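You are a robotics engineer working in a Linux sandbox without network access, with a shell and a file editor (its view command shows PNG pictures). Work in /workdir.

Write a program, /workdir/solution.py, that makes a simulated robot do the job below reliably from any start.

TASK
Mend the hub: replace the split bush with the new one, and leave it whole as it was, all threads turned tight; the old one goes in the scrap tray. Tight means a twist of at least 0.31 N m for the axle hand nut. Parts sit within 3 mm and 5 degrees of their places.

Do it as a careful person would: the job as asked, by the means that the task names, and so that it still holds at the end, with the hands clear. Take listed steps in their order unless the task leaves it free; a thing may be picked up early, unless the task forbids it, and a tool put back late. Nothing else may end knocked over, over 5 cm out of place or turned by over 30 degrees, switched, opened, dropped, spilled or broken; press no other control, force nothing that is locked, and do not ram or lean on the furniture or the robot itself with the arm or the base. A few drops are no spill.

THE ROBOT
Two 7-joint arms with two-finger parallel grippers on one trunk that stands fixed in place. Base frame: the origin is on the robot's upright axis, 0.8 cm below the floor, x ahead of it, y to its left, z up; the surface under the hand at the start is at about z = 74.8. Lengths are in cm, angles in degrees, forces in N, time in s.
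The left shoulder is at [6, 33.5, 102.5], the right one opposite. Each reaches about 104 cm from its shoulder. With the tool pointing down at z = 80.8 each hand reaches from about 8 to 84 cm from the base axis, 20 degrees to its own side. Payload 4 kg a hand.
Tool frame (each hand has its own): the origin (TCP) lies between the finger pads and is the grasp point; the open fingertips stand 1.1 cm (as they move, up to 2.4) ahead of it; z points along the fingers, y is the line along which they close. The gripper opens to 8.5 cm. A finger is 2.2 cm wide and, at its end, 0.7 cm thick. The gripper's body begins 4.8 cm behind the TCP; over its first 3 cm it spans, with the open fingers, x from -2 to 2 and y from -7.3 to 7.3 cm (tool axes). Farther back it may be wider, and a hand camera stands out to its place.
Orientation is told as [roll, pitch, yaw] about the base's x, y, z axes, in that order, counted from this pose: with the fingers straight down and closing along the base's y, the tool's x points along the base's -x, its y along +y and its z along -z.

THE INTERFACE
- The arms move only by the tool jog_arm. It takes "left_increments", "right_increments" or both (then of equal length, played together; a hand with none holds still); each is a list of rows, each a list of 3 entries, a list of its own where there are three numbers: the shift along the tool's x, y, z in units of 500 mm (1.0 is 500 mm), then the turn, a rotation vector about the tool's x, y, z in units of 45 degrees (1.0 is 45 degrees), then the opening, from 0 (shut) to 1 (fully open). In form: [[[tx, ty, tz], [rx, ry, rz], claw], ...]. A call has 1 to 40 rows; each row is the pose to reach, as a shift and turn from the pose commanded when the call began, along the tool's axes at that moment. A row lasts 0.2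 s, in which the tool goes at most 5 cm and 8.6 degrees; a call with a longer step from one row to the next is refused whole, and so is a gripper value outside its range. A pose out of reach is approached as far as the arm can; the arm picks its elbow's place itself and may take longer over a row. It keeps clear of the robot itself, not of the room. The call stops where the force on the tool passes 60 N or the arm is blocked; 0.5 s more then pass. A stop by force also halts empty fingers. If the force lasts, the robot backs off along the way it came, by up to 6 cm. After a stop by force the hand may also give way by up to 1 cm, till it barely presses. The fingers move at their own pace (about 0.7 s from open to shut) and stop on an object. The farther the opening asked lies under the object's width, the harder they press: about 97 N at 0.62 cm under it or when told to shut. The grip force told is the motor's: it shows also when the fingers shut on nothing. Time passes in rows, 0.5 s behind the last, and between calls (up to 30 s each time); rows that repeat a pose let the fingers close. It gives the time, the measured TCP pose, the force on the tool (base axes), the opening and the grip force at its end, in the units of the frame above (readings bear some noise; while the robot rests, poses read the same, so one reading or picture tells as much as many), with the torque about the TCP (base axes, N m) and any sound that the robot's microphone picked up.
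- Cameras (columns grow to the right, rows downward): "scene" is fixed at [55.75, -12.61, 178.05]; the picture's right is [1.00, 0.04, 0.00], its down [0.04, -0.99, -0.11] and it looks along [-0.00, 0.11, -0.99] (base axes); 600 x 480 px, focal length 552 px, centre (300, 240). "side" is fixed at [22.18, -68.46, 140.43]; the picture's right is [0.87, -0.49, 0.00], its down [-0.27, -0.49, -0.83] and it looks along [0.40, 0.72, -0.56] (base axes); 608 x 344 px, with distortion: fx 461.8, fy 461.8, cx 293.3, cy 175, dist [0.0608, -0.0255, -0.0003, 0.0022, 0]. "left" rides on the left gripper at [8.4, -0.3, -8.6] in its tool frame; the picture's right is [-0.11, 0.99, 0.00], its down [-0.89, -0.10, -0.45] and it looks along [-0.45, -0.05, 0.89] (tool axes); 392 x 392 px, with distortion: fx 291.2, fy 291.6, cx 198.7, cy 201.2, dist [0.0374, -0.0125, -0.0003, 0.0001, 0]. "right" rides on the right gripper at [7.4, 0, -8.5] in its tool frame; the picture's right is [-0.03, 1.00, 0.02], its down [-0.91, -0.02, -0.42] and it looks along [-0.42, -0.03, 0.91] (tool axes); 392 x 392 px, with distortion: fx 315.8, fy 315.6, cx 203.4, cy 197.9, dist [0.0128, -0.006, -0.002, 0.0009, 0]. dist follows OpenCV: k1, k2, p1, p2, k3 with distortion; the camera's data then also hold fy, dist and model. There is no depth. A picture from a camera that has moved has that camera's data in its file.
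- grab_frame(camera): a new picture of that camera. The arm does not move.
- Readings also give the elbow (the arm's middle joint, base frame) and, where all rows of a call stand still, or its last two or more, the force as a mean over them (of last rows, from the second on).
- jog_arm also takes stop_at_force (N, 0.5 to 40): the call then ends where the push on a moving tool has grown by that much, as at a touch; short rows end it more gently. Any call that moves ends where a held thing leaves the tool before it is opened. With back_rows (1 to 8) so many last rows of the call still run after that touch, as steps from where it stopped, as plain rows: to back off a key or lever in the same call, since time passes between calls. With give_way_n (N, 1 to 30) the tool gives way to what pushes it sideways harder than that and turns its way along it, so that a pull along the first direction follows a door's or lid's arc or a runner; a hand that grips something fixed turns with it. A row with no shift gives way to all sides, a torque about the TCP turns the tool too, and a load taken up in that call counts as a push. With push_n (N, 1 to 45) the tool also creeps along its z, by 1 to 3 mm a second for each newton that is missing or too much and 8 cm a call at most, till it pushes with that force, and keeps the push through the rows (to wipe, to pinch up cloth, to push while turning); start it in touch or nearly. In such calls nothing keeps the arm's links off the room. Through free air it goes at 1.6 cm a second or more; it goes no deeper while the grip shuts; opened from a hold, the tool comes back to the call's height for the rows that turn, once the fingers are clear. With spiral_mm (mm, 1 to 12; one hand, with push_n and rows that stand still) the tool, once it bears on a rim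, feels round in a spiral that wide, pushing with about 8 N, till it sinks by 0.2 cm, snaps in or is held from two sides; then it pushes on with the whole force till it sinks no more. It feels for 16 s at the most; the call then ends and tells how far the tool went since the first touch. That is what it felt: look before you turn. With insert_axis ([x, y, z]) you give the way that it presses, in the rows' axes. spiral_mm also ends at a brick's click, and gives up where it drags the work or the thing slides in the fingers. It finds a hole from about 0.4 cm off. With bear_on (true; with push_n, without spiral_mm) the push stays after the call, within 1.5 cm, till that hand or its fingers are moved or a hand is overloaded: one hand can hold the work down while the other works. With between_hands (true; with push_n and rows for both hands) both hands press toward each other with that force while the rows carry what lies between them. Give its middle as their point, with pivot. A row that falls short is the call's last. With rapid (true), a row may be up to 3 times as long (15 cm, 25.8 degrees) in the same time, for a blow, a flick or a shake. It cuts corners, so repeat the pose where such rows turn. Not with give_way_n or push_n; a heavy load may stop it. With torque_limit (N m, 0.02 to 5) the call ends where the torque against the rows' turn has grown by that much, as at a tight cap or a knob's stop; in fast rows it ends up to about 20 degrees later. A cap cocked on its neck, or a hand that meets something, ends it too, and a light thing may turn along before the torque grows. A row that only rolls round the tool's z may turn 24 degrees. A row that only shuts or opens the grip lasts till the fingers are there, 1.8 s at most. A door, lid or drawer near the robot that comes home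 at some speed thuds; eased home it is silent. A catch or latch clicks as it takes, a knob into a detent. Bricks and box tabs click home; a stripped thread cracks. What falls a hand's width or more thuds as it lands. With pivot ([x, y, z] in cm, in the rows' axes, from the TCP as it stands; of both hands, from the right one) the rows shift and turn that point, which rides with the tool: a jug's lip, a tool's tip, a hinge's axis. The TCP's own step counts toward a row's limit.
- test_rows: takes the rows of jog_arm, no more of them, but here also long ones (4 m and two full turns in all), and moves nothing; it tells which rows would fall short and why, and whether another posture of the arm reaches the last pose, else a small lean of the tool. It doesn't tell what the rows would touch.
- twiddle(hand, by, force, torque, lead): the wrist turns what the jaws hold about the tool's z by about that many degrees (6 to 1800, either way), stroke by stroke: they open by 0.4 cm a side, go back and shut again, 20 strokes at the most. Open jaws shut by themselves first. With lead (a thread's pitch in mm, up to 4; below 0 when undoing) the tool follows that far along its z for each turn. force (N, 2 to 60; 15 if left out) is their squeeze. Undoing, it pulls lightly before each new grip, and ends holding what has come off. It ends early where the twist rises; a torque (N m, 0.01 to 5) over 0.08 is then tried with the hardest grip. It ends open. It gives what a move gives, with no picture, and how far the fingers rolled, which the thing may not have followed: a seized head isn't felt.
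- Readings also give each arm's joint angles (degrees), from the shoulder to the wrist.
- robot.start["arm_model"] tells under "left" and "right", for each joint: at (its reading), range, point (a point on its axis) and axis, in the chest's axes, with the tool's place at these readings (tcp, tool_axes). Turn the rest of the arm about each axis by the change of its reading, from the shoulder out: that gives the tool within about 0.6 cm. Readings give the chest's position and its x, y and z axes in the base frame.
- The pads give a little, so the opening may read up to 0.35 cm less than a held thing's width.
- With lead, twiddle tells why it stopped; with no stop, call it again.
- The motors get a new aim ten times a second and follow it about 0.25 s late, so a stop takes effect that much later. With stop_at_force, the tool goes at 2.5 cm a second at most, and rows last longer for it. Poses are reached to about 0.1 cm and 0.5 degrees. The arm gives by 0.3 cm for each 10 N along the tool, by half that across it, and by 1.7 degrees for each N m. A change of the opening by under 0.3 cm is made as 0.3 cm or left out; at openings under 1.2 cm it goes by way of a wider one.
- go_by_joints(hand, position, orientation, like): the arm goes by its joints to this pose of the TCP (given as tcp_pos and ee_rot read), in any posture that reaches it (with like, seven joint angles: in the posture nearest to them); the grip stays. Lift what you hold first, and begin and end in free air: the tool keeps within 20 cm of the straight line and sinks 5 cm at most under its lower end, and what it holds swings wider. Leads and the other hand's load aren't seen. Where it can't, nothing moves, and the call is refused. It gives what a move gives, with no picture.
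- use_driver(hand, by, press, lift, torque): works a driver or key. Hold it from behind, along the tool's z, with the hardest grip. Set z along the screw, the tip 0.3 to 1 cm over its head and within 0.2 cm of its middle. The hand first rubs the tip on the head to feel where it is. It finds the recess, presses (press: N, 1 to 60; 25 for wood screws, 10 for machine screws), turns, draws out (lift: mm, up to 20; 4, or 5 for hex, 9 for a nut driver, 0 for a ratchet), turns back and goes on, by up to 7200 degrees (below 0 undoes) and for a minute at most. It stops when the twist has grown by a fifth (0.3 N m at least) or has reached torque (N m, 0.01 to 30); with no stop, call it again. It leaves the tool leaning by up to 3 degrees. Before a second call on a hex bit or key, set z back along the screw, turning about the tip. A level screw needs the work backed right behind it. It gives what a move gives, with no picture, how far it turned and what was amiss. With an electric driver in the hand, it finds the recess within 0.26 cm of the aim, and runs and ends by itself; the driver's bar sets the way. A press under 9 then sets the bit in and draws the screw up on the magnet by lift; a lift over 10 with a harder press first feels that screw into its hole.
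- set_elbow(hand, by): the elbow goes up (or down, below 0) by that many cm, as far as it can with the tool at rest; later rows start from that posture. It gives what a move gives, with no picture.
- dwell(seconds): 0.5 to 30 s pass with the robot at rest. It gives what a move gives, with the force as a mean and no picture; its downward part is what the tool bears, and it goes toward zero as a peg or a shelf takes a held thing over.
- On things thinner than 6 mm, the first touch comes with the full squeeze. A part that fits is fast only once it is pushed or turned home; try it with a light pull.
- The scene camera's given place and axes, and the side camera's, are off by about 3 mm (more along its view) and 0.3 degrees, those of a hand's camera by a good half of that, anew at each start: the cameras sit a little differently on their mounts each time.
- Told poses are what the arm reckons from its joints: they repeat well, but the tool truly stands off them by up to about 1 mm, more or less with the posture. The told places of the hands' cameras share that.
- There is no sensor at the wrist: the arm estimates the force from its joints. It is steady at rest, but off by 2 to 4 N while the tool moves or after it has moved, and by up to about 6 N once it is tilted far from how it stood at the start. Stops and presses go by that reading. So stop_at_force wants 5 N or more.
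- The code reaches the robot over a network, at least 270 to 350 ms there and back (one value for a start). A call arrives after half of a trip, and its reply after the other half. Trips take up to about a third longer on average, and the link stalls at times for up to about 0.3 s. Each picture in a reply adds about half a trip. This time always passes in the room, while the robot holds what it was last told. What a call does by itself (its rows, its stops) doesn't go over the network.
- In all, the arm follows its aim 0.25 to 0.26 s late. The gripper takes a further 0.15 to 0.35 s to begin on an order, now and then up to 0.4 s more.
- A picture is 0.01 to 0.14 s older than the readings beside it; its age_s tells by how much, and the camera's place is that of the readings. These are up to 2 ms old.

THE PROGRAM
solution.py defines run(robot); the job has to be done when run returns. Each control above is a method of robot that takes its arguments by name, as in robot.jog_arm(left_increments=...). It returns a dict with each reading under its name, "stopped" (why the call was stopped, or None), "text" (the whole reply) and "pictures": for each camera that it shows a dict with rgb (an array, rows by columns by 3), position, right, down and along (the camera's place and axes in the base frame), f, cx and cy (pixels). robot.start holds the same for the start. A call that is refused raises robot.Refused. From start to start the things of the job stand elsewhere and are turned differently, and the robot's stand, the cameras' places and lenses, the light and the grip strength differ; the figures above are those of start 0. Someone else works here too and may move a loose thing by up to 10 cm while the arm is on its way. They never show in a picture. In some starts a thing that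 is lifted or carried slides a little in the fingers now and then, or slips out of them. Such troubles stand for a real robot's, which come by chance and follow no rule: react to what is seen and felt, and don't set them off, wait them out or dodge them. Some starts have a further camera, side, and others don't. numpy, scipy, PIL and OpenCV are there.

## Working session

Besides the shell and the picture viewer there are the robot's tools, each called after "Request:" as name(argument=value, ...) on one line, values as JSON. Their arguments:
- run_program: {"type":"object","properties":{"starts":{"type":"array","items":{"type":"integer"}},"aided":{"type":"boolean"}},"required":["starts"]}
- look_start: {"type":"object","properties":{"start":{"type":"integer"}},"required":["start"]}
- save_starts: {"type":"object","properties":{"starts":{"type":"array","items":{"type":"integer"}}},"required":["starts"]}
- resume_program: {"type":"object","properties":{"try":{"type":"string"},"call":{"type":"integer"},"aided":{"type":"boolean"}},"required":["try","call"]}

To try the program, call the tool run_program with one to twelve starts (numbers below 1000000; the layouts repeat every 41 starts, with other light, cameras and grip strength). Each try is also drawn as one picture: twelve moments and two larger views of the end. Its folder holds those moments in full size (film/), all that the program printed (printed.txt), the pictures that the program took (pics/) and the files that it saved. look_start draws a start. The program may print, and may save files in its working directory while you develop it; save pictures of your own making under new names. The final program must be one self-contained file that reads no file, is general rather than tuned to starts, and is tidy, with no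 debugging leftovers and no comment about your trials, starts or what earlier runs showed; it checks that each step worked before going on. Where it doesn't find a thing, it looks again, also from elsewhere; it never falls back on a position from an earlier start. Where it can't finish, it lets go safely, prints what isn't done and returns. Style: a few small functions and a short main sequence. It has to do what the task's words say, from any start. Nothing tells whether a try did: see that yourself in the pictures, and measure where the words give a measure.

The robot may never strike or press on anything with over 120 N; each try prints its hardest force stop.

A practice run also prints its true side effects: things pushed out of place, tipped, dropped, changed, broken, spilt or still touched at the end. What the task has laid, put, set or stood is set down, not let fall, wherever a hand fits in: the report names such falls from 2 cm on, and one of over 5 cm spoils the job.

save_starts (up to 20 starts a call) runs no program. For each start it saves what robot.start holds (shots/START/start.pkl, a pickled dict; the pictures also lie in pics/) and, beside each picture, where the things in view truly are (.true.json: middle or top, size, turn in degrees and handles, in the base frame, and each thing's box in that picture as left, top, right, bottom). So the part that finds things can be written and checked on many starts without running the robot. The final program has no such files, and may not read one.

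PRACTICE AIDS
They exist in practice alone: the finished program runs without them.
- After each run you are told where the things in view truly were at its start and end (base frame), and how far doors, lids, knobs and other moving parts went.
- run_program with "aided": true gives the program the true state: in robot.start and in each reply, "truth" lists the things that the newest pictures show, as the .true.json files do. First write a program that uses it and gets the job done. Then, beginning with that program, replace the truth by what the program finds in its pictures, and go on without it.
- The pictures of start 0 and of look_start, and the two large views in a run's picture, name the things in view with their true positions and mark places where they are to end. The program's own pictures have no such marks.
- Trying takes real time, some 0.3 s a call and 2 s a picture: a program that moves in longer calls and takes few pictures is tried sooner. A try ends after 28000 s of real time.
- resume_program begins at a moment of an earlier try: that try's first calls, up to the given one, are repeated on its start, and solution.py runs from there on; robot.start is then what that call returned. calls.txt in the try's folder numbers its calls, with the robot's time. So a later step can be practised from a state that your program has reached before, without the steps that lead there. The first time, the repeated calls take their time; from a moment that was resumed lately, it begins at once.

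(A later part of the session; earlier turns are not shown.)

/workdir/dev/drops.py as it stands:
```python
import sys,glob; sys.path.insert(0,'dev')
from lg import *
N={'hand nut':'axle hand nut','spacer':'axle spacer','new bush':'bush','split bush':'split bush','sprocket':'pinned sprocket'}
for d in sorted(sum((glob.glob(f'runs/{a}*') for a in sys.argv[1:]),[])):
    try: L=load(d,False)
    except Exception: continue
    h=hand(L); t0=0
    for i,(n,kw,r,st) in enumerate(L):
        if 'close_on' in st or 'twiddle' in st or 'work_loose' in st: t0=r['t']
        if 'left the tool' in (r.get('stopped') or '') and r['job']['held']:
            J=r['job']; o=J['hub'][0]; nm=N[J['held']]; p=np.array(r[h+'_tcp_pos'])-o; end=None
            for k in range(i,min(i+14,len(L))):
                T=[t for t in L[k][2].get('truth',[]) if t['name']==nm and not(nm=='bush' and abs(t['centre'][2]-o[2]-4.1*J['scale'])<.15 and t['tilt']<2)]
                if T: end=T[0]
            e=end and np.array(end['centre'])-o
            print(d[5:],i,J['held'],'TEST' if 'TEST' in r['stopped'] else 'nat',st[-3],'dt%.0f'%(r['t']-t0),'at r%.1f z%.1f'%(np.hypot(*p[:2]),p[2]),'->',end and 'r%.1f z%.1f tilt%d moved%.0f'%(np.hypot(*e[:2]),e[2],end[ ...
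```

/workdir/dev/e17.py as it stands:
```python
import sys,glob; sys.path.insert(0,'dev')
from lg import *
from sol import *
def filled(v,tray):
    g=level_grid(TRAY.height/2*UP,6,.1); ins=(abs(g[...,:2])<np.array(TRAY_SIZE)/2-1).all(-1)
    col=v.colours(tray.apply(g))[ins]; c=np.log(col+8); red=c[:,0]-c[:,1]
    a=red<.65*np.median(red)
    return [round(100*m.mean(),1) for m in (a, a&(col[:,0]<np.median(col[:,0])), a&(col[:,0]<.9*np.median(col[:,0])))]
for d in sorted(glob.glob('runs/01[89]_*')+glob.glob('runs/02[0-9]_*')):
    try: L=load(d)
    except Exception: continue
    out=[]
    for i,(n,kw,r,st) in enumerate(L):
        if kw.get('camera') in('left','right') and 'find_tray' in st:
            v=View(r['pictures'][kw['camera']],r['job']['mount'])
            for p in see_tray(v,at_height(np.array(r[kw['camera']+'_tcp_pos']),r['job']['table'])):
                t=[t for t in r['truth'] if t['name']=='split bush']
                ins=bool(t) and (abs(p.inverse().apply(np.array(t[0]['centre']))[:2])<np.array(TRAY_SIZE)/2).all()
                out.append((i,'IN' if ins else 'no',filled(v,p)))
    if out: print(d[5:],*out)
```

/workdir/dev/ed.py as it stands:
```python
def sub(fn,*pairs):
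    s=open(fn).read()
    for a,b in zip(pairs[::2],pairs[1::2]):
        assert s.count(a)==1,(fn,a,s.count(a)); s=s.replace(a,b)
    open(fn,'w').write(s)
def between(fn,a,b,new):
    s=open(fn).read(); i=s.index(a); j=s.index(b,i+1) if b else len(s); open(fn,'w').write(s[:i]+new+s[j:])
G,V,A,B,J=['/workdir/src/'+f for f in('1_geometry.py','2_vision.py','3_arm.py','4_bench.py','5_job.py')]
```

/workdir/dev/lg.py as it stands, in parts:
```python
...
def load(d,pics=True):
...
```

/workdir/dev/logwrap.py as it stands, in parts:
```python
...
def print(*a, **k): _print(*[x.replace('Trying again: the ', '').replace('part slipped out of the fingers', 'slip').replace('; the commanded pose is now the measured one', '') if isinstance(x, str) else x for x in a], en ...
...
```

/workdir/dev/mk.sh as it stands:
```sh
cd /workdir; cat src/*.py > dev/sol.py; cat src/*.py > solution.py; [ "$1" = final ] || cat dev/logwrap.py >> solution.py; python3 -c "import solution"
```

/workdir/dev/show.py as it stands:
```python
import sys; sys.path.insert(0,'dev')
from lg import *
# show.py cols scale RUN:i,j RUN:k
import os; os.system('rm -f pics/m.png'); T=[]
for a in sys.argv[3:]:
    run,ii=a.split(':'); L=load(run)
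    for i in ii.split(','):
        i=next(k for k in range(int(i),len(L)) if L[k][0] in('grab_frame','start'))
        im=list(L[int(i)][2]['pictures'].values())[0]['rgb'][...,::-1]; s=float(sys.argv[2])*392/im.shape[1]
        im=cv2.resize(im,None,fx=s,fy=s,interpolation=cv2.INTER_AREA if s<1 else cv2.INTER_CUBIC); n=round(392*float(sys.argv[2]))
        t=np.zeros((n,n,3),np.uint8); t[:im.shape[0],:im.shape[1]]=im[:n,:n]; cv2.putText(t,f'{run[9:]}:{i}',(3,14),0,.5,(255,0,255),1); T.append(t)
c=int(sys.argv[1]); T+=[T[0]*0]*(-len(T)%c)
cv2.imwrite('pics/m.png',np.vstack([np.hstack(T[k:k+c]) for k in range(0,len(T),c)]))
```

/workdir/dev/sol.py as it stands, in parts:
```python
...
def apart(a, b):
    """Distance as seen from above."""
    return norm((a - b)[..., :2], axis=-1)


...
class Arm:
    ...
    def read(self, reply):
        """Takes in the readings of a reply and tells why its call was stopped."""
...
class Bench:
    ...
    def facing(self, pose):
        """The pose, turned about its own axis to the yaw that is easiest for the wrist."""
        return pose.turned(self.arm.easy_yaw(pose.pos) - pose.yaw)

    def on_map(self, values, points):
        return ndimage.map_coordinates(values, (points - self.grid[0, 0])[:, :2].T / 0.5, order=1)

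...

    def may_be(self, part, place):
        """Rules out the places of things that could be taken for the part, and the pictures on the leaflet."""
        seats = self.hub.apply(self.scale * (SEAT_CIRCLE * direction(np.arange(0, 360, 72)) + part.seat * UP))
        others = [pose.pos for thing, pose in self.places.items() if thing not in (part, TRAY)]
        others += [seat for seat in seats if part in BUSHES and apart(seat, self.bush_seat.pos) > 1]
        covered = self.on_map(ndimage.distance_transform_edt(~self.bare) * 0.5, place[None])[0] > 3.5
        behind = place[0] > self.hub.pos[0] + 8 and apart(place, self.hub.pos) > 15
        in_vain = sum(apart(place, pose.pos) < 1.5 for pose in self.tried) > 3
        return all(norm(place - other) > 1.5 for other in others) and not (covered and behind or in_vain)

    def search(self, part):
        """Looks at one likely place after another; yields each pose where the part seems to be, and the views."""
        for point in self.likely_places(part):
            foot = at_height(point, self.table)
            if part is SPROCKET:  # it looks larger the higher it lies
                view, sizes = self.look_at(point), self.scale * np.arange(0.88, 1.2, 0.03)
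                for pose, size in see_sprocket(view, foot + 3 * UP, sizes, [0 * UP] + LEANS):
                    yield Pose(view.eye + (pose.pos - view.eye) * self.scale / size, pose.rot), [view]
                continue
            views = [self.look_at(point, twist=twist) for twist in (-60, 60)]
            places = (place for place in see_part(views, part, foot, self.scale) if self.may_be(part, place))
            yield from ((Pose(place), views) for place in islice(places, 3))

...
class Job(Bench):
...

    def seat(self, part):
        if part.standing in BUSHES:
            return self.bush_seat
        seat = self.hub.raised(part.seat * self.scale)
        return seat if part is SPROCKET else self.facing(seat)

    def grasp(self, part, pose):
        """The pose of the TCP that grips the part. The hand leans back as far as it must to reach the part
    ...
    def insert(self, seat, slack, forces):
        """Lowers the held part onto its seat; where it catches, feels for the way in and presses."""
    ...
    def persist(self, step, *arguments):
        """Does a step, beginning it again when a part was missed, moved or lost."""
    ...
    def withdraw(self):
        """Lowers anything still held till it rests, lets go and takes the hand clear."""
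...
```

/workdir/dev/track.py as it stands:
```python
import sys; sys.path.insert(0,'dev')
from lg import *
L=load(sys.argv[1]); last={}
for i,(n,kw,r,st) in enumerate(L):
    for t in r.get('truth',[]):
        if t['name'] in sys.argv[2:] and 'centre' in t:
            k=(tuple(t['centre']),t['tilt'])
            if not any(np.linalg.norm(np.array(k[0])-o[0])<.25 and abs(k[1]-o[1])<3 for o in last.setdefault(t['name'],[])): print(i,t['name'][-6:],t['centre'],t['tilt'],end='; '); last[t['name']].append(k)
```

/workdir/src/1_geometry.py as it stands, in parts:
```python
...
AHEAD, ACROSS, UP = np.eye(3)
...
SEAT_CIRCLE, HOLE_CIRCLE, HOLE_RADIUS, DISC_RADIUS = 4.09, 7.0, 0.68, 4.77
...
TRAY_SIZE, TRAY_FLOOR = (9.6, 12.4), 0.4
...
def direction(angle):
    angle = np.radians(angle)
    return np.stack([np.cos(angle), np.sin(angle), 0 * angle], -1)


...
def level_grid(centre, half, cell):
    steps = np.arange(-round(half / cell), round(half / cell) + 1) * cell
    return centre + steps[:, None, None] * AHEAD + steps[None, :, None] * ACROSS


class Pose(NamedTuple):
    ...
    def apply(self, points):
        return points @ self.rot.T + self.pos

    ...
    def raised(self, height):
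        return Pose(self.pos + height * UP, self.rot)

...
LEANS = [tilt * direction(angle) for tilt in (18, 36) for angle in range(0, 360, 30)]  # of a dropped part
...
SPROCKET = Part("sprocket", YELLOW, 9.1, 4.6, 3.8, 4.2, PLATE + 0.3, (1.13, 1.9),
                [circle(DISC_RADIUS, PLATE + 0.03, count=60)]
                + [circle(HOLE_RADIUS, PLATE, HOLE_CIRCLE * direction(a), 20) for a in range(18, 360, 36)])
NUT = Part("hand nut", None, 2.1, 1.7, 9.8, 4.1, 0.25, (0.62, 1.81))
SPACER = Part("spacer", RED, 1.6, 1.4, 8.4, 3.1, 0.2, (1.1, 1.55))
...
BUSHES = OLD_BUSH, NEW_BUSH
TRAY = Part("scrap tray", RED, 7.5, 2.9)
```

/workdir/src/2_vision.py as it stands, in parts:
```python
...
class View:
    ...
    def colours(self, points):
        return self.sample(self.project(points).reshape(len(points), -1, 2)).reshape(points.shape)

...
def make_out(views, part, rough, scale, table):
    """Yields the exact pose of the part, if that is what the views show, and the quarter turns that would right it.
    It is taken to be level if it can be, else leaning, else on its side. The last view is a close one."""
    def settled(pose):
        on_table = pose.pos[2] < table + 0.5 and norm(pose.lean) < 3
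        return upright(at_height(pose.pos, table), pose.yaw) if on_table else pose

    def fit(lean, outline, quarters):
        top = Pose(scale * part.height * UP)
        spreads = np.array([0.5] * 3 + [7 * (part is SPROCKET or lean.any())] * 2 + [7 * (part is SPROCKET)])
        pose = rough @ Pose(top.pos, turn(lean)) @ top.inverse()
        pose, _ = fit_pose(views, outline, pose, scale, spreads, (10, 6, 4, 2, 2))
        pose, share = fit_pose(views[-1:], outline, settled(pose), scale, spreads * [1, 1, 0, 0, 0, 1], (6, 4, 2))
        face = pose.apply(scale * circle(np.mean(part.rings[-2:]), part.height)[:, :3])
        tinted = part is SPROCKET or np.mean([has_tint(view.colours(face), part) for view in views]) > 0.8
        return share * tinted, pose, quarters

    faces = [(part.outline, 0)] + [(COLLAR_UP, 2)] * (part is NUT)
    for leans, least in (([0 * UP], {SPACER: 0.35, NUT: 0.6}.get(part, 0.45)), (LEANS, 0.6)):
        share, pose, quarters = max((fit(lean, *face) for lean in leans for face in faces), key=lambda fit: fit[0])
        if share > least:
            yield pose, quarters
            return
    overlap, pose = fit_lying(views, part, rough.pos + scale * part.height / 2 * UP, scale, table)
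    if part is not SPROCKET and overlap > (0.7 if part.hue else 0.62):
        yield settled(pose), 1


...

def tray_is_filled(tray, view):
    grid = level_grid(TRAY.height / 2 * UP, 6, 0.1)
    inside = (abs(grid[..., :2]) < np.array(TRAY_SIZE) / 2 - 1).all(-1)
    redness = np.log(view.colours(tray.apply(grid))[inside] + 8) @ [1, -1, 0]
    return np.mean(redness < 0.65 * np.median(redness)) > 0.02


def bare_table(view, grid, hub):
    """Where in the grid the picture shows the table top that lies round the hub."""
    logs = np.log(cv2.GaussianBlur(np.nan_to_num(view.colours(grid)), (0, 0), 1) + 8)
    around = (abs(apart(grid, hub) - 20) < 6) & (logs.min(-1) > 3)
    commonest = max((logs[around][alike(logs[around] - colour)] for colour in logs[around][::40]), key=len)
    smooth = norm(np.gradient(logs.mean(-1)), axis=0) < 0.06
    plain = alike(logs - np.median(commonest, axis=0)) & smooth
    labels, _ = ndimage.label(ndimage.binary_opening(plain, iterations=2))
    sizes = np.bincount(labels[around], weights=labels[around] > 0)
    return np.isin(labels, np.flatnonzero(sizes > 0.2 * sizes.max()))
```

View /workdir/pics/m.png

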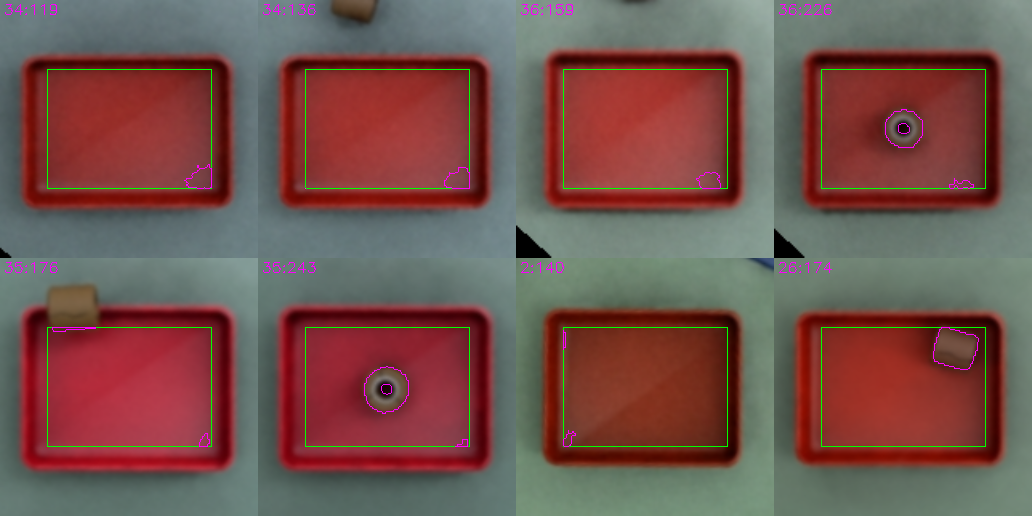

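```bash
cd /workdir && python3 - <<'E'
import sys; sys.path.insert(0,'dev')
from ed import *
between(V,'def tray_is_filled','def bare_table','''def tray_is_filled(tray, view):
    """Whether a patch in the tray is less red than its floor, whose sheen changes smoothly."""
    grid = level_grid(TRAY.height / 2 * UP, 6, 0.1)
    inside = grid[(abs(grid[..., :2]) < np.array(TRAY_SIZE) / 2 - 1).all(-1)]
    redness = np.log(np.nan_to_num(view.colours(tray.apply(inside))) + 8) @ [1, -1, 0]
    floor = inside @ np.linalg.lstsq(inside, redness, rcond=None)[0]
    return np.mean(redness < 0.7 * floor) > 0.02


''')
s=open('dev/e17.py').read()
i=s.index('    g=level'); j=s.index('for d in')
s=s[:i]+'''    grid = level_grid(TRAY.height / 2 * UP, 6, 0.1)
    inside = grid[(abs(grid[..., :2]) < np.array(TRAY_SIZE) / 2 - 1).all(-1)]
    redness = np.log(np.nan_to_num(v.colours(tray.apply(inside))) + 8) @ [1, -1, 0]
    floor = inside @ np.linalg.lstsq(inside, redness, rcond=None)[0]
    return '/'.join('%.1f'%(100*np.mean(redness<k*floor)) for k in (.7,.75))
'''+s[j:]
s=s.replace("out.append((i,'IN' if ins else 'no',filled(v,p)))","out.append(filled(v,p))").replace("if out: print(d[5:],*out)","if out: print(d[5:8],d[14:],*[o for o in out if o!='0.0/0.0'],end=' | ')")
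open('dev/e17.py','w').write(s)
E
sh dev/mk.sh; python3 dev/e17.py
```

```text
018 10 0.0/0.2 8.7/9.1 | 018 12 0.0/0.1 0.0/0.1 7.5/7.8 | 018 13 6.0/6.6 | 018 15 6.9/7.2 | 018 2 0.1/0.5 0.1/0.4 6.6/7.2 | 018 22 0.0/0.1 6.1/6.4 | 018 3 6.7/7.2 | 018 5 7.4/7.8 | 018 6 6.4/6.8 | 018 7 8.0/8.4 | 018 8 5.8/6.1 | 018 9 7.0/7.4 | 019 12 0.0/0.1 0.0/0.1 7.1/7.5 | 019 14 6.1/6.4 | 019 15 6.9/7.2 | 019 16 0.0/0.2 8.5/8.9 | 019 17 7.8/8.3 | 019 18 0.0/0.1 6.8/7.2 | 019 19 7.0/7.4 | 019 20 5.3/5.7 | 019 21 0.0/0.6 0.1/0.5 6.7/7.0 | 019 22 6.0/6.4 | 019 23 5.5/6.2 | 019 4 0.0/0.5 0.0/0.3 6.2/6.5 | 020 23 5.7/6.3 | 020 24 7.5/7.8 | 023 26 7.4/7.6 7.3/7.7 7.3/7.7 14.8/15.3 | 023 27 0.0/0.1 0.0/0.3 7.4/7.7 | 023 31 0.0/0.1 0.1/0.2 6.4/6.8 | 023 32 0.0/0.1 0.0/0.1 0.0/0.1 0.0/0.2 6.8/7.1 | 023 33 7.2/7.7 | 024 25 7.7/8.2 | 024 27 0.1/0.3 7.3/7.7 | 024 30 5.3/5.6 | 024 32 0.0/0.1 0.0/0.3 7.1/7.3 | 024 33 6.5/7.8 | 024 34 | 024 35 1.1/1.4 8.0/8.4 | 025 19 7.1/7.6 | 025 25 0.0/0.1 7.7/8.2 | 025 26 6.9/7.2 | 025 34 0.0/0.1 | 025 36 0.2/0.7 0.2/0.6 0.2/0.6 5.8/6.4 | 025 37 0.0/0.4 0.0/0.2 0.0/0.2 6.6/6.8 | 025 38 7.9/8.3 | 025 39 0.0/0.3 6.0/6.2 | 
```

```bash
cd /workdir && python3 - <<'E'
import sys,glob; sys.path.insert(0,'dev')
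from lg import *
from sol import *
TN={'hand nut':'axle hand nut','spacer':'axle spacer','new bush':'bush','split bush':'split bush'}
for d in sorted(glob.glob('runs/02[45]_*')):
    L=load(d,False); seen=set()
    for i,(n,kw,r,st) in enumerate(L):
        if 'close_looks' in st and 'hover' in st and 'search' not in st:
            J=r['job']; prev=[k for k in range(i,0,-1) if 'hover' not in L[k][3]][0]
            if prev in seen: continue
            seen.add(prev)
            for name,(p,_) in J['places'].items():
                q=L[prev][2]['job']['places'].get(name)
                if name in TN and (q is None or norm(q[0]-p)>1e-6):
                    tr=[np.array(t['centre']) for k in range(max(0,i-8),min(len(L),i+8)) for t in L[k][2].get('truth',[]) if t['name']==TN[name]]
                    if tr and min(apart(t,p) for t in tr)<1.5: continue
                    sp=J['places'].get('sprocket')
                    print(d[5:],i,name,'rel hub',(p-J['hub'][0]).round(1),'rel spr',sp and (round(apart(p,sp[0]),1),round(p[2]-sp[0][2],1)))
E
```

```text
024_start25 355 hand nut rel hub [15.7  9.2  7.6] rel spr None
024_start25 419 hand nut rel hub [13.8 23.6  1.6] rel spr None
024_start25 477 hand nut rel hub [17.1 24.1  4.9] rel spr None
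024_start25 485 hand nut rel hub [13.9 27.4  0.1] rel spr None
025_start25 356 new bush rel hub [ 5.2 17.8  0.8] rel spr (np.float64(42.1), np.float64(0.9))
025_start25 674 hand nut rel hub [16.   8.9  7. ] rel spr None
025_start25 682 hand nut rel hub [16.1  9.6  6.4] rel spr None
025_start25 699 hand nut rel hub [14.7 23.6  0.1] rel spr None
025_start25 781 hand nut rel hub [14.  27.5  0.1] rel spr None
025_start25 791 hand nut rel hub [21.1 31.2  6.4] rel spr None
025_start25 800 hand nut rel hub [19.9 30.6  9.1] rel spr None
025_start25 810 hand nut rel hub [19.8 30.5  9.1] rel spr None
025_start25 819 hand nut rel hub [20.  30.6  9.1] rel spr None
025_start25 828 hand nut rel hub [18.6 16.6  3.4] rel spr None
025_start25 831 hand nut rel hub [22.5 32.3  4.9] rel spr None
025_start25 843 hand nut rel hub [21.3 31.6  9.1] rel spr None
025_start39 217 new bush rel hub [17.5  3.6  4.6] rel spr (np.float64(32.9), np.float64(4.6))
025_start39 326 new bush rel hub [17.7  9.7  4.3] rel spr (np.float64(31.4), np.float64(4.3))
025_start39 329 new bush rel hub [18.1  3.9  2.2] rel spr (np.float64(33.4), np.float64(2.2))
025_start39 333 new bush rel hub [19.2 11.1  0.1] rel spr (np.float64(32.6), np.float64(0.1))
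025_start39 343 new bush rel hub [18.3 10.8  2.5] rel spr (np.float64(31.8), np.float64(2.5))
025_start39 457 new bush rel hub [18.1  9.9  4. ] rel spr (np.float64(31.8), np.float64(4.0))
025_start39 460 new bush rel hub [19.6 11.3 -0.2] rel spr (np.float64(33.0), np.float64(-0.2))
025_start39 470 new bush rel hub [19.3 10.9  2.8] rel spr (np.float64(32.8), np.float64(2.8))
```

```bash
cd /workdir && python3 - <<'E'
import sys; sys.path.insert(0,'dev')
from ed import *
sub(V,'0.7 * floor) > 0.02','0.7 * floor) > 0.025',
'''        return share * tinted, pose, quarters
''','''        return share * (tinted and norm(pose.lean) < 45), pose, quarters
''',
'''    for leans, least in (([0 * UP], {SPACER: 0.35, NUT: 0.6}.get(part, 0.45)), (LEANS, 0.6)):
''','''    on_hub = part is NUT and rough.pos[2] > table + scale * SPROCKET.seat
    for leans, least in (([0 * UP], {SPACER: 0.35, NUT: 0.6}.get(part, 0.45)), (LEANS, 0.4 if on_hub else 0.6)):
''')
between(B,'    def may_be','    def search','''    def may_be(self, part, place):
        """Rules out what could be taken for the part: other parts, the sprocket's holes, the leaflet's pictures."""
        seats = self.hub.apply(self.scale * (SEAT_CIRCLE * direction(np.arange(0, 360, 72)) + part.seat * UP))
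        others = [pose.pos for thing, pose in self.places.items() if thing not in (part, TRAY)]
        others += [seat for seat in seats if part in BUSHES and apart(seat, self.bush_seat.pos) > 1]
        taken = any(norm(place - other) < 1.5 for other in others)
        sprocket, radius = self.places.get(SPROCKET, self.seat(SPROCKET)).pos, SPROCKET.radius * self.scale
        sunk = apart(place, sprocket) < radius - 1 and place[2] < sprocket[2] + 1.5
        aloft = apart(place, self.hub.pos) > radius and place[2] > self.table + 4
        covered = self.on_map(ndimage.distance_transform_edt(~self.bare) * 0.5, place[None])[0] > 3.5
        behind = place[0] > self.hub.pos[0] + 8 and apart(place, self.hub.pos) > 15
        in_vain = sum(apart(place, pose.pos) < 1.5 for pose in self.tried) > 3
        return not (taken or sunk or aloft or covered and behind or in_vain)

''')
seat='''    def seat(self, part):
        if part.standing in BUSHES:
            return self.bush_seat
        seat = self.hub.raised(part.seat * self.scale)
        return seat if part is SPROCKET else self.facing(seat)

'''
sub(J,seat,'')
sub(B,'    def on_map(',seat+'    def on_map(')
E
sh dev/mk.sh; python3 dev/lg.py 024_start25 322 345; python3 dev/e14.py 024_start25:nut:334,336,341; python3 dev/drops.py 025 | grep -i "25 \|start25" | head -20
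```

```text
== 024_start25 right scale 1.044 table 74.98
322 941 t>pick_up>close_on>feel>follow 46.08,-12.02,77.37 R 0.1,-0.2,-151.7 F -1.6,-0.5,1.9 w 5.59  
323 943 t>pick_up>close_on>set_opening 46.09,-11.99,77.4 R -0.2,0,-151.7 F -1.8,-0.7,1.1 w 4.37  
324 fit>pick_up>plumb PIC ri 46.15,-11.9,74.98 ln -0,0 sh 0.95
325 946 fit>pick_up>lift>go>follow 46.14,-11.99,79.4 R -0.3,0,-151.7 F -1.5,-1.7,-0.8 w 4.37  
326 948 it>pick_up>lift>rise>go>follow 46.11,-11.96,81.95 R -0.3,0,-151.7 F -1.6,-0.2,-0.9 w 4.37  
327 954 fit>insert>carry>follow 59.24,-7.3,91.46 R 0.1,-0.1,-153.8 F 0,2.4,1.4 w 0.0 TEST: the held thing left the tool 
328 956 stand_by 59.24,-7.3,91.46 R 0.1,-0.1,-153.8 F 0,2.4,1.4 w 0.0  
329 958 stand_by>let_go>set_opening 59.24,-7.3,91.46 R 0.1,-0.1,-153.8 F -0.1,2.5,1.3 w 1.27  
330 959 let_go>go_aside>rise>go>follow 59.24,-7.33,95.05 R 0.1,-0.1,-153.8 F -0.9,0.1,-0.9 w 1.27  
331 963 d_by>let_go>go_aside>go>follow 26.09,-37.1,107.81 R -0.5,0.2,170.3 F -0.7,1.1,0.7 w 1.27  
332 965 stand_by>unwind 26.09,-37.09,107.81 R -0.4,0.2,170.4 F -1.5,0.8,0.4 w 1.27  
333 969 earch>look_at>travel>go>follow 59.39,-7.24,109.02 R 0.1,0,146.2 F -1.7,-0.3,1.6 w 1.27  
334 _up>close_looks>search>look_at PIC ri
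335 974 earch>look_at>travel>go>follow 59.25,-7.3,109.02 R 0,0,-93.7 F -1.4,-0.1,0.2 w 1.27  
336 _up>close_looks>search>look_at PIC ri
337 k_up>close_looks>roomiest>room PIC sc
338 980 oks>hover>open_for>set_opening 59.25,-7.3,109.03 R 0,0,-93.8 F -1.4,-0.1,0.3 w 5.59  
339 983 e_looks>hover>travel>go>follow 58.55,-7.51,94.92 R -0.3,0.2,-168.4 F -1.7,0.1,0.6 w 5.59  
340 986 looks>hover>travel>feel>follow 58.48,-7.42,88.69 R 0.1,0,-168.8 F -1.8,0.2,1.5 w 5.59  
341 fit>pick_up>close_looks PIC ri 58.68,-7.46,81.91 ln 0,0 sh 0.36
342 k_up>close_looks>roomiest>room PIC sc
343 989 ks>hover>travel>rise>go>follow 58.45,-7.48,95.03 R 0.1,0,-168.8 F -0.6,0.7,-1.5 w 5.59  
344 991 e_looks>hover>travel>go>follow 62.34,-6.24,94.89 R 0.1,-0.3,-154 F -1,0.3,1.1 w 5.59  
345 995 looks>hover>travel>feel>follow 62.28,-6.11,87.47 R 0,0.1,-154 F -1,1.9,2 w 5.59  
024_start25:nut:334,336,341 ([58.9, -7.4, 83.0], -61.0, 31)
  peaks [([58.5, -7.5, 83.5], 0.77), ([62.3, -6.2, 82.3], 0.5), ([61.8, -10.2, 81.4], 0.4)]
  peaks []
  t 4.9
   [58.5 -7.5 81.7] lying 0.49 [60.36 -6.86 84.68] 30 -> [(array([59.31, -7.27, 82.29]), 0)]
025_start25 61 hand nut TEST carry dt12 at r11.5 z10.7 -> r20.3 z0.8 tilt0 moved10
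025_start25 102 spacer TEST carry dt12 at r20.4 z6.9 -> r20.2 z1.5 tilt90 moved1
025_start25 136 spacer nat carry dt7 at r27.6 z7.7 -> r29.9 z1.5 tilt90 moved9
025_start25 255 split bush nat work_loose dt0 at r4.2 z8.5 -> None
025_start25 346 new bush TEST carry dt10 at r4.2 z12.3 -> None
025_start25 369 new bush TEST carry dt17 at r21.1 z8.5 -> None
025_start25 538 spacer TEST carry dt12 at r0.9 z16.7 -> r25.4 z1.5 tilt90 moved25
025_start25 642 hand nut TEST carry dt11 at r3.3 z16.6 -> r4.0 z8.0 tilt31 moved1
```

```bash
cd /workdir && cat > dev/b.py <<'E'
def body(job):
    job.persist(job.fit, NUT)
    job.persist(job.tighten_nut)
    job.withdraw()
E
python3 dev/probe.py 024_start25 328 dev/b.py
```

```text
(no output)
```

Request:
resume_program(try="024_start25", call=328, aided=true)

```text
start 25: the program ran to its end; ended at 1381 s after 123 calls; force stops 0; side effects: the hand isn't clear of cush nut; picture: runs/026_start25/film.png
truly, at the start (base frame, cm): bush middle [51.6, 0.0, 76.3], turned 132.0 degrees; pinned sprocket middle [62.7, -6.2, 81.3], turned -83.0 degrees; axle spacer middle [62.7, -6.1, 84.5], turned -83.0 degrees; axle hand nut middle [62.7, -6.1, 86.1], turned -83.0 degrees; cush scrap top [55.3, 18.3, 75.3], turned 52.0 degrees; scrap tray middle [55.3, 18.3, 76.4], turned 52.0 degrees
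truly, at the end (base frame, cm): bush middle [47.2, 2.4, 76.2], turned -132.0 degrees; pinned sprocket middle [62.7, -6.1, 81.3], turned -83.0 degrees; axle spacer middle [62.7, -6.0, 84.5], turned -80.0 degrees; axle hand nut middle [59.3, -7.3, 83.3], turned -68.0 degrees; split bush middle [55.3, 18.4, 76.7], turned 7.0 degrees; cush scrap top [55.3, 18.3, 75.3], turned 52.0 degrees; rear hub leaflet middle [89.0, 4.2, 88.5], turned -79.0 degrees; scrap tray middle [55.3, 18.3, 76.4], turned 52.0 degrees
@ 123 CRASH Trouble('the hand nut is nowhere to be seen') [('persist', 1107), ('fit', 1070), ('pick_up', 923), ('first', 49)] cpu 121 calls 124 presses []
```

```bash
cd /workdir && python3 dev/lg.py 026_start25 5 50 | cut -c1-170; python3 dev/track.py 024_start25 bush | cut -c1-200 | head -30
```

```text
== 026_start25 right scale 1.044 table 74.98
5 976 d_by>let_go>go_aside>go>follow 26.02,-36.91,108.02 R -0.2,0,170.2 F -0.5,0.5,0.3 w 1.27  
6 978 stand_by>unwind 26.04,-36.89,108.01 R -0.2,0,170.2 F -0.6,-0.1,0.8 w 1.27  
7 982 earch>look_at>travel>go>follow 59.27,-7.25,108.97 R 0.2,-0.1,146.2 F -1.9,-1.3,1.6 w 1.27  
8 _up>close_looks>search>look_at PIC ri
9 987 earch>look_at>travel>go>follow 59.29,-7.22,109.01 R 0.1,0.1,-93.7 F -0.8,-0.4,1.1 w 1.27  
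10 _up>close_looks>search>look_at PIC ri
11 996 kely_places>go_aside>go>follow 26.01,-37.1,107.99 R 0,0,170.2 F -1.7,1,0.6 w 1.27  
12 ose_looks>search>likely_places PIC sc
13 ose_looks>search>likely_places PIC si
14 1002 earch>look_at>travel>go>follow 51.4,12.42,108.93 R -2.9,1.8,165.7 F -1.7,1.7,1.1 w 1.27  
15 _up>close_looks>search>look_at PIC ri
16 1007 earch>look_at>travel>go>follow 51.46,12.45,109.08 R 2.8,1.7,-74.7 F -1.6,-0.3,1.3 w 1.27  
17 _up>close_looks>search>look_at PIC ri
18 1018 earch>look_at>travel>go>follow 65.61,-10.42,108.9 R -17.4,9.8,139.6 F -2.7,-0.1,-0.3 w 1.27  
19 _up>close_looks>search>look_at PIC ri
20 1023 earch>look_at>travel>go>follow 65.61,-10.4,109.03 R 17.4,9.8,-97.1 F -2.1,1.3,-1 w 1.27  
21 _up>close_looks>search>look_at PIC ri
22 1033 earch>look_at>travel>go>follow 60.87,2.26,108.95 R -3.9,2.3,153 F -2.5,0.1,0.4 w 1.27  
23 _up>close_looks>search>look_at PIC ri
24 1038 earch>look_at>travel>go>follow 60.88,2.18,108.97 R 4.4,2.5,-86.7 F -2,-0.6,1.8 w 1.27  
25 _up>close_looks>search>look_at PIC ri
26 k_up>close_looks>roomiest>room PIC sc
27 1043 oks>hover>open_for>set_opening 60.89,2.17,108.98 R 4.4,2.5,-86.8 F -1.9,-0.6,1.8 w 5.59  
28 1045 e_looks>hover>travel>go>follow 62.69,-6.3,95 R -0.1,0.2,-109.2 F -0.8,0.2,0.8 w 5.59  
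29 1048 looks>hover>travel>feel>follow 62.58,-6.36,91.93 R -0.1,0.1,-109.1 F -1.4,-0.8,1.4 w 5.59  
30 fit>pick_up>close_looks PIC ri 62.02,-5.69,85.91 ln 9.2,26.4 sh 0.54
31 1057 ks>hover>travel>rise>go>follow 62.61,-6.28,95.02 R 0,0.2,-109.1 F -0.8,0.8,-0.2 w 5.59  
32 1060 e_looks>hover>travel>go>follow 76.72,17.39,94.82 R 0.1,31.9,-144.3 F -1.8,0.1,0.7 w 5.59  
33 1066 looks>hover>travel>feel>follow 76.85,17.42,82.81 R 0.1,28.2,-144.6 F -3.9,-0.6,6.5 w 5.64  
34 fit>pick_up>close_looks PIC ri 78.4,18.11,75.17 ln 5.2,-44.9 sh 0.44
35 1073 >look_at>travel>rise>go>follow 76.86,17.37,94.5 R 0,32.1,-144.3 F -1.8,0,-0.2 w 5.59  
36 1074 >look_at>travel>rise>go>follow 76.86,17.48,94.91 R 0.1,32.3,-144.5 F -1.3,0.2,0.3 w 5.59  
37 1078 earch>look_at>travel>go>follow 47.38,19.07,109.09 R -6.5,3.7,171.5 F -0.3,-0.2,0.5 w 5.59  
38 _up>close_looks>search>look_at PIC ri
39 1083 earch>look_at>travel>go>follow 47.48,18.96,108.96 R 6.6,3.7,-67.9 F -0.8,1,0.4 w 5.59  
40 _up>close_looks>search>look_at PIC ri
41 1093 earch>look_at>travel>go>follow 54.71,-6.81,108.92 R 0,0.1,148.8 F -2.1,0.5,1 w 5.59  
42 _up>close_looks>search>look_at PIC ri
43 1098 earch>look_at>travel>go>follow 54.73,-6.83,108.97 R 0.1,0.2,-91.1 F -0.9,-0.3,0 w 5.59  
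44 _up>close_looks>search>look_at PIC ri
45 1109 earch>look_at>travel>go>follow 33.28,-41.65,109.19 R 0,0,103.1 F -0.7,1.9,1.1 w 5.59  
46 _up>close_looks>search>look_at PIC ri
47 1114 earch>look_at>travel>go>follow 33.34,-41.63,108.99 R 0,-0.1,-136.4 F -0.1,0.2,1.4 w 5.59  
48 _up>close_looks>search>look_at PIC ri
49 1125 earch>look_at>travel>go>follow 35.48,29.87,108.8 R -10.8,6.3,-175.4 F -0.7,-0.2,1.8 w 5.59  
50 _up>close_looks>search>look_at PIC ri
0 bush [51.6, 0.0, 76.3] 0; 155 bush [58.4, -6.6, 79.2] 0; 155 bush [61.8, -10.3, 79.2] 0; 155 bush [66.4, -8.2, 79.2] 0; 155 bush [65.8, -3.2, 79.2] 0; 206 bush [51.7, 0.1, 78.4] 0; 207 bush [51.7, 0
```

```bash
cd /workdir && python3 dev/e14.py 026_start25:nut:8,10 ; python3 - <<'E'
import sys; sys.path.insert(0,'dev')
from lg import *
L=load('026_start25',False); print(L[10][2]['job']['places'].keys(), L[10][2]['job']['hub'][0])
for i in (8,10): print([ (t['centre'],t['tilt']) for t in L[i][2]['truth'] if 'nut' in t['name']])
L=load('024_start25',False)
last=None
for i in range(195,300):
    for t in L[i][2].get('truth',[]):
        if t['name']=='bush' and (t['centre'][2]<79 or t['centre'][2]>79.5) and t['centre']!=last: last=t['centre']; print(i,t['centre'],t['tilt'],end='; ')
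E
python3 dev/show.py 3 0.8 026_start25:8,10 024_start25:334
```

```text
026_start25:nut:8,10 ([59.3, -7.3, 83.3], -68.0, 54)
  peaks [([63.0, -6.8, 85.3], 0.47)]
  peaks []
  t 4.6
dict_keys(['hand nut', 'scrap tray', 'split bush']) [62.68218196 -6.03423148 74.98244444]
[([59.3, -7.3, 83.3], 54)]
[([59.3, -7.3, 83.3], 54)]
195 [51.6, 0.0, 76.3] 0; 204 [51.7, 0.1, 76.3] 0; 206 [51.7, 0.1, 78.4] 0; 207 [51.7, 0.1, 84.6] 0; 208 [54.9, 8.1, 76.2] 90; 227 [66.5, -8.1, 81.2] 0; 227 [54.9, 8.1, 76.2] 90; 228 [66.5, -8.1, 84.5] 0; 228 [54.9, 8.1, 76.2] 90; 229 [60.8, -2.3, 87.4] 0; 229 [54.9, 8.1, 76.2] 90; 230 [60.9, -2.1, 84.5] 0; 230 [54.9, 8.1, 76.2] 90; 231 [60.9, -2.1, 84.6] 0; 231 [54.9, 8.1, 76.2] 90; 232 [60.9, -2.2, 84.6] 0; 232 [54.9, 8.1, 76.2] 90; 233 [60.9, -2.2, 81.4] 0; 233 [54.9, 8.1, 76.2] 90; 234 [60.9, -2.2, 81.5] 0; 234 [54.9, 8.1, 76.2] 90; 235 [61.0, -2.2, 81.2] 0; 235 [54.9, 8.1, 76.2] 90; 236 [61.0, -2.2, 81.2] 0; 236 [54.9, 8.1, 76.2] 90; 
```

View /workdir/pics/m.png

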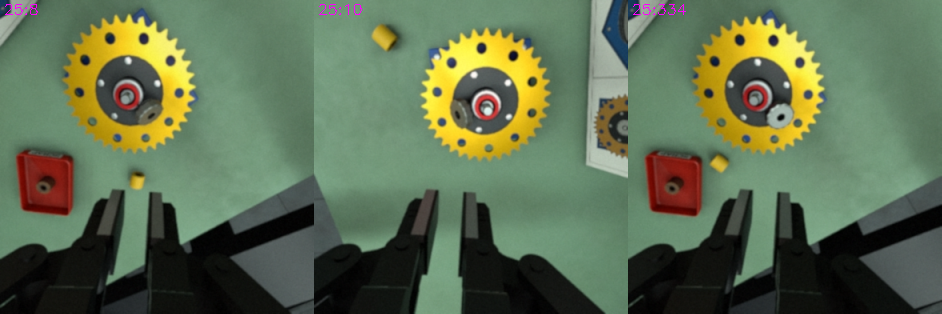

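```bash
cd /workdir && python3 dev/probe.py 025_start25 643 dev/b.py
```

```text
(no output)
```

Request:
resume_program(try="025_start25", call=643, aided=true)

```text
start 25: the program ran to its end; ended at 1913 s after 53 calls; force stops 0; side effects: none; picture: runs/027_start25/film.png
truly, at the start (base frame, cm): bush middle [51.6, 0.0, 76.3], turned 132.0 degrees; pinned sprocket middle [62.7, -6.2, 81.3], turned -83.0 degrees; axle spacer middle [62.7, -6.1, 84.5], turned -83.0 degrees; axle hand nut middle [62.7, -6.1, 86.1], turned -83.0 degrees; cush scrap top [55.3, 18.3, 75.3], turned 52.0 degrees; scrap tray middle [55.3, 18.3, 76.4], turned 52.0 degrees
truly, at the end (base frame, cm): 
cpu 9 calls 54 presses []
```

```bash
cd /workdir && python3 dev/track.py 027_start25 "axle hand nut" | cut -c1-900; python3 dev/lg.py 027_start25 40 53 | cut -c1-170
```

```text
== 027_start25 right scale 1.045 table 74.96
40 1867 on_axle>hover>travel>go>follow 62.73,-6.03,94.99 R -0.2,-0.1,-154.2 F -2.2,0.2,0.5 w 5.59  
41 1869 _axle>hover>travel>feel>follow 62.69,-6.02,93.19 R 0.1,0.3,-154.2 F -1.9,0.1,2.3 w 5.59  
42 tighten_nut>nut_on_axle>plumb PIC ri 62.68,-6.04,85.41 ln 0,0 sh 0.39
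43 1872 tighten_nut>turn_nut>go>follow 62.62,-6.06,87.81 R 0.1,0.1,-153.7 F -2.1,0.7,1.5 w 5.59  
44 1884 tighten_nut>turn_nut>twiddle by=1.8e+03 62.66,-6.11,87.88 R 0,0.2,-161.3 F -2.2,-1.2,0.7 w 1.97 the twist at the wrist rose to the torque ask 1.0
45 1886 xle>hover>open_for>set_opening 62.66,-6.11,87.88 R 0,0.2,-161.3 F -2.3,-1.3,0.8 w 5.64  
46 1888 le>hover>travel>rise>go>follow 62.61,-6.14,95.03 R -0.1,0.3,-161.3 F -0.9,-0.4,0.7 w 5.64  
47 1889 on_axle>hover>travel>go>follow 62.7,-6.04,95.01 R -0.3,-0.2,-154.1 F 0.1,-0.2,0.9 w 5.64  
48 1891 _axle>hover>travel>feel>follow 62.64,-6.01,93.04 R 0.2,0.2,-154.2 F -0.6,0.5,1.1 w 5.64  
49 tighten_nut>nut_on_axle>plumb PIC ri 62.68,-6.04,85.51 ln 0,0 sh 0.41
50 1894 tighten_nut>turn_nut>go>follow 62.71,-6.09,87.92 R 0.3,0.2,-154.2 F -2.6,-0.1,0.5 w 5.64  
51 1907 tighten_nut>turn_nut>twiddle by=1.8e+03 62.76,-6.08,87.96 R -0.1,-0.2,-163 F -2.4,-0.2,0.8 w 1.97 the twist at the wrist rose to the torque ask 0.0
52 1908 let_go>go_aside>rise>go>follow 62.76,-6.13,95.04 R -0.1,-0.1,-163 F -0.7,-0.3,0.4 w 1.97  
53 1913 draw>let_go>go_aside>go>follow 25.97,-36.98,107.89 R -0.1,0,170.3 F -1,0.5,1.3 w 1.97  
```

```bash
cd /workdir && sh dev/mk.sh && awk 'length>120{print FILENAME":"FNR": "length}' src/*.py; python3 -m pyflakes dev/sol.py 2>&1 | head; python3 - <<'E'
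import re
s=open('dev/sol.py').read()
names=set(re.findall(r'\b[A-Z][A-Z_]{2,}\b',s))|set(re.findall(r'def (\w+)',s))
print([n for n in names if len(re.findall(r'\b'+n+r'\b',s))<2])
E
```

```text
src/5_job.py:112: 121
python3.13: No module named pyflakes
['MORPH_CLOSE', 'run', '__matmul__', 'INTER_LINEAR', 'MORPH_ELLIPSE']
```

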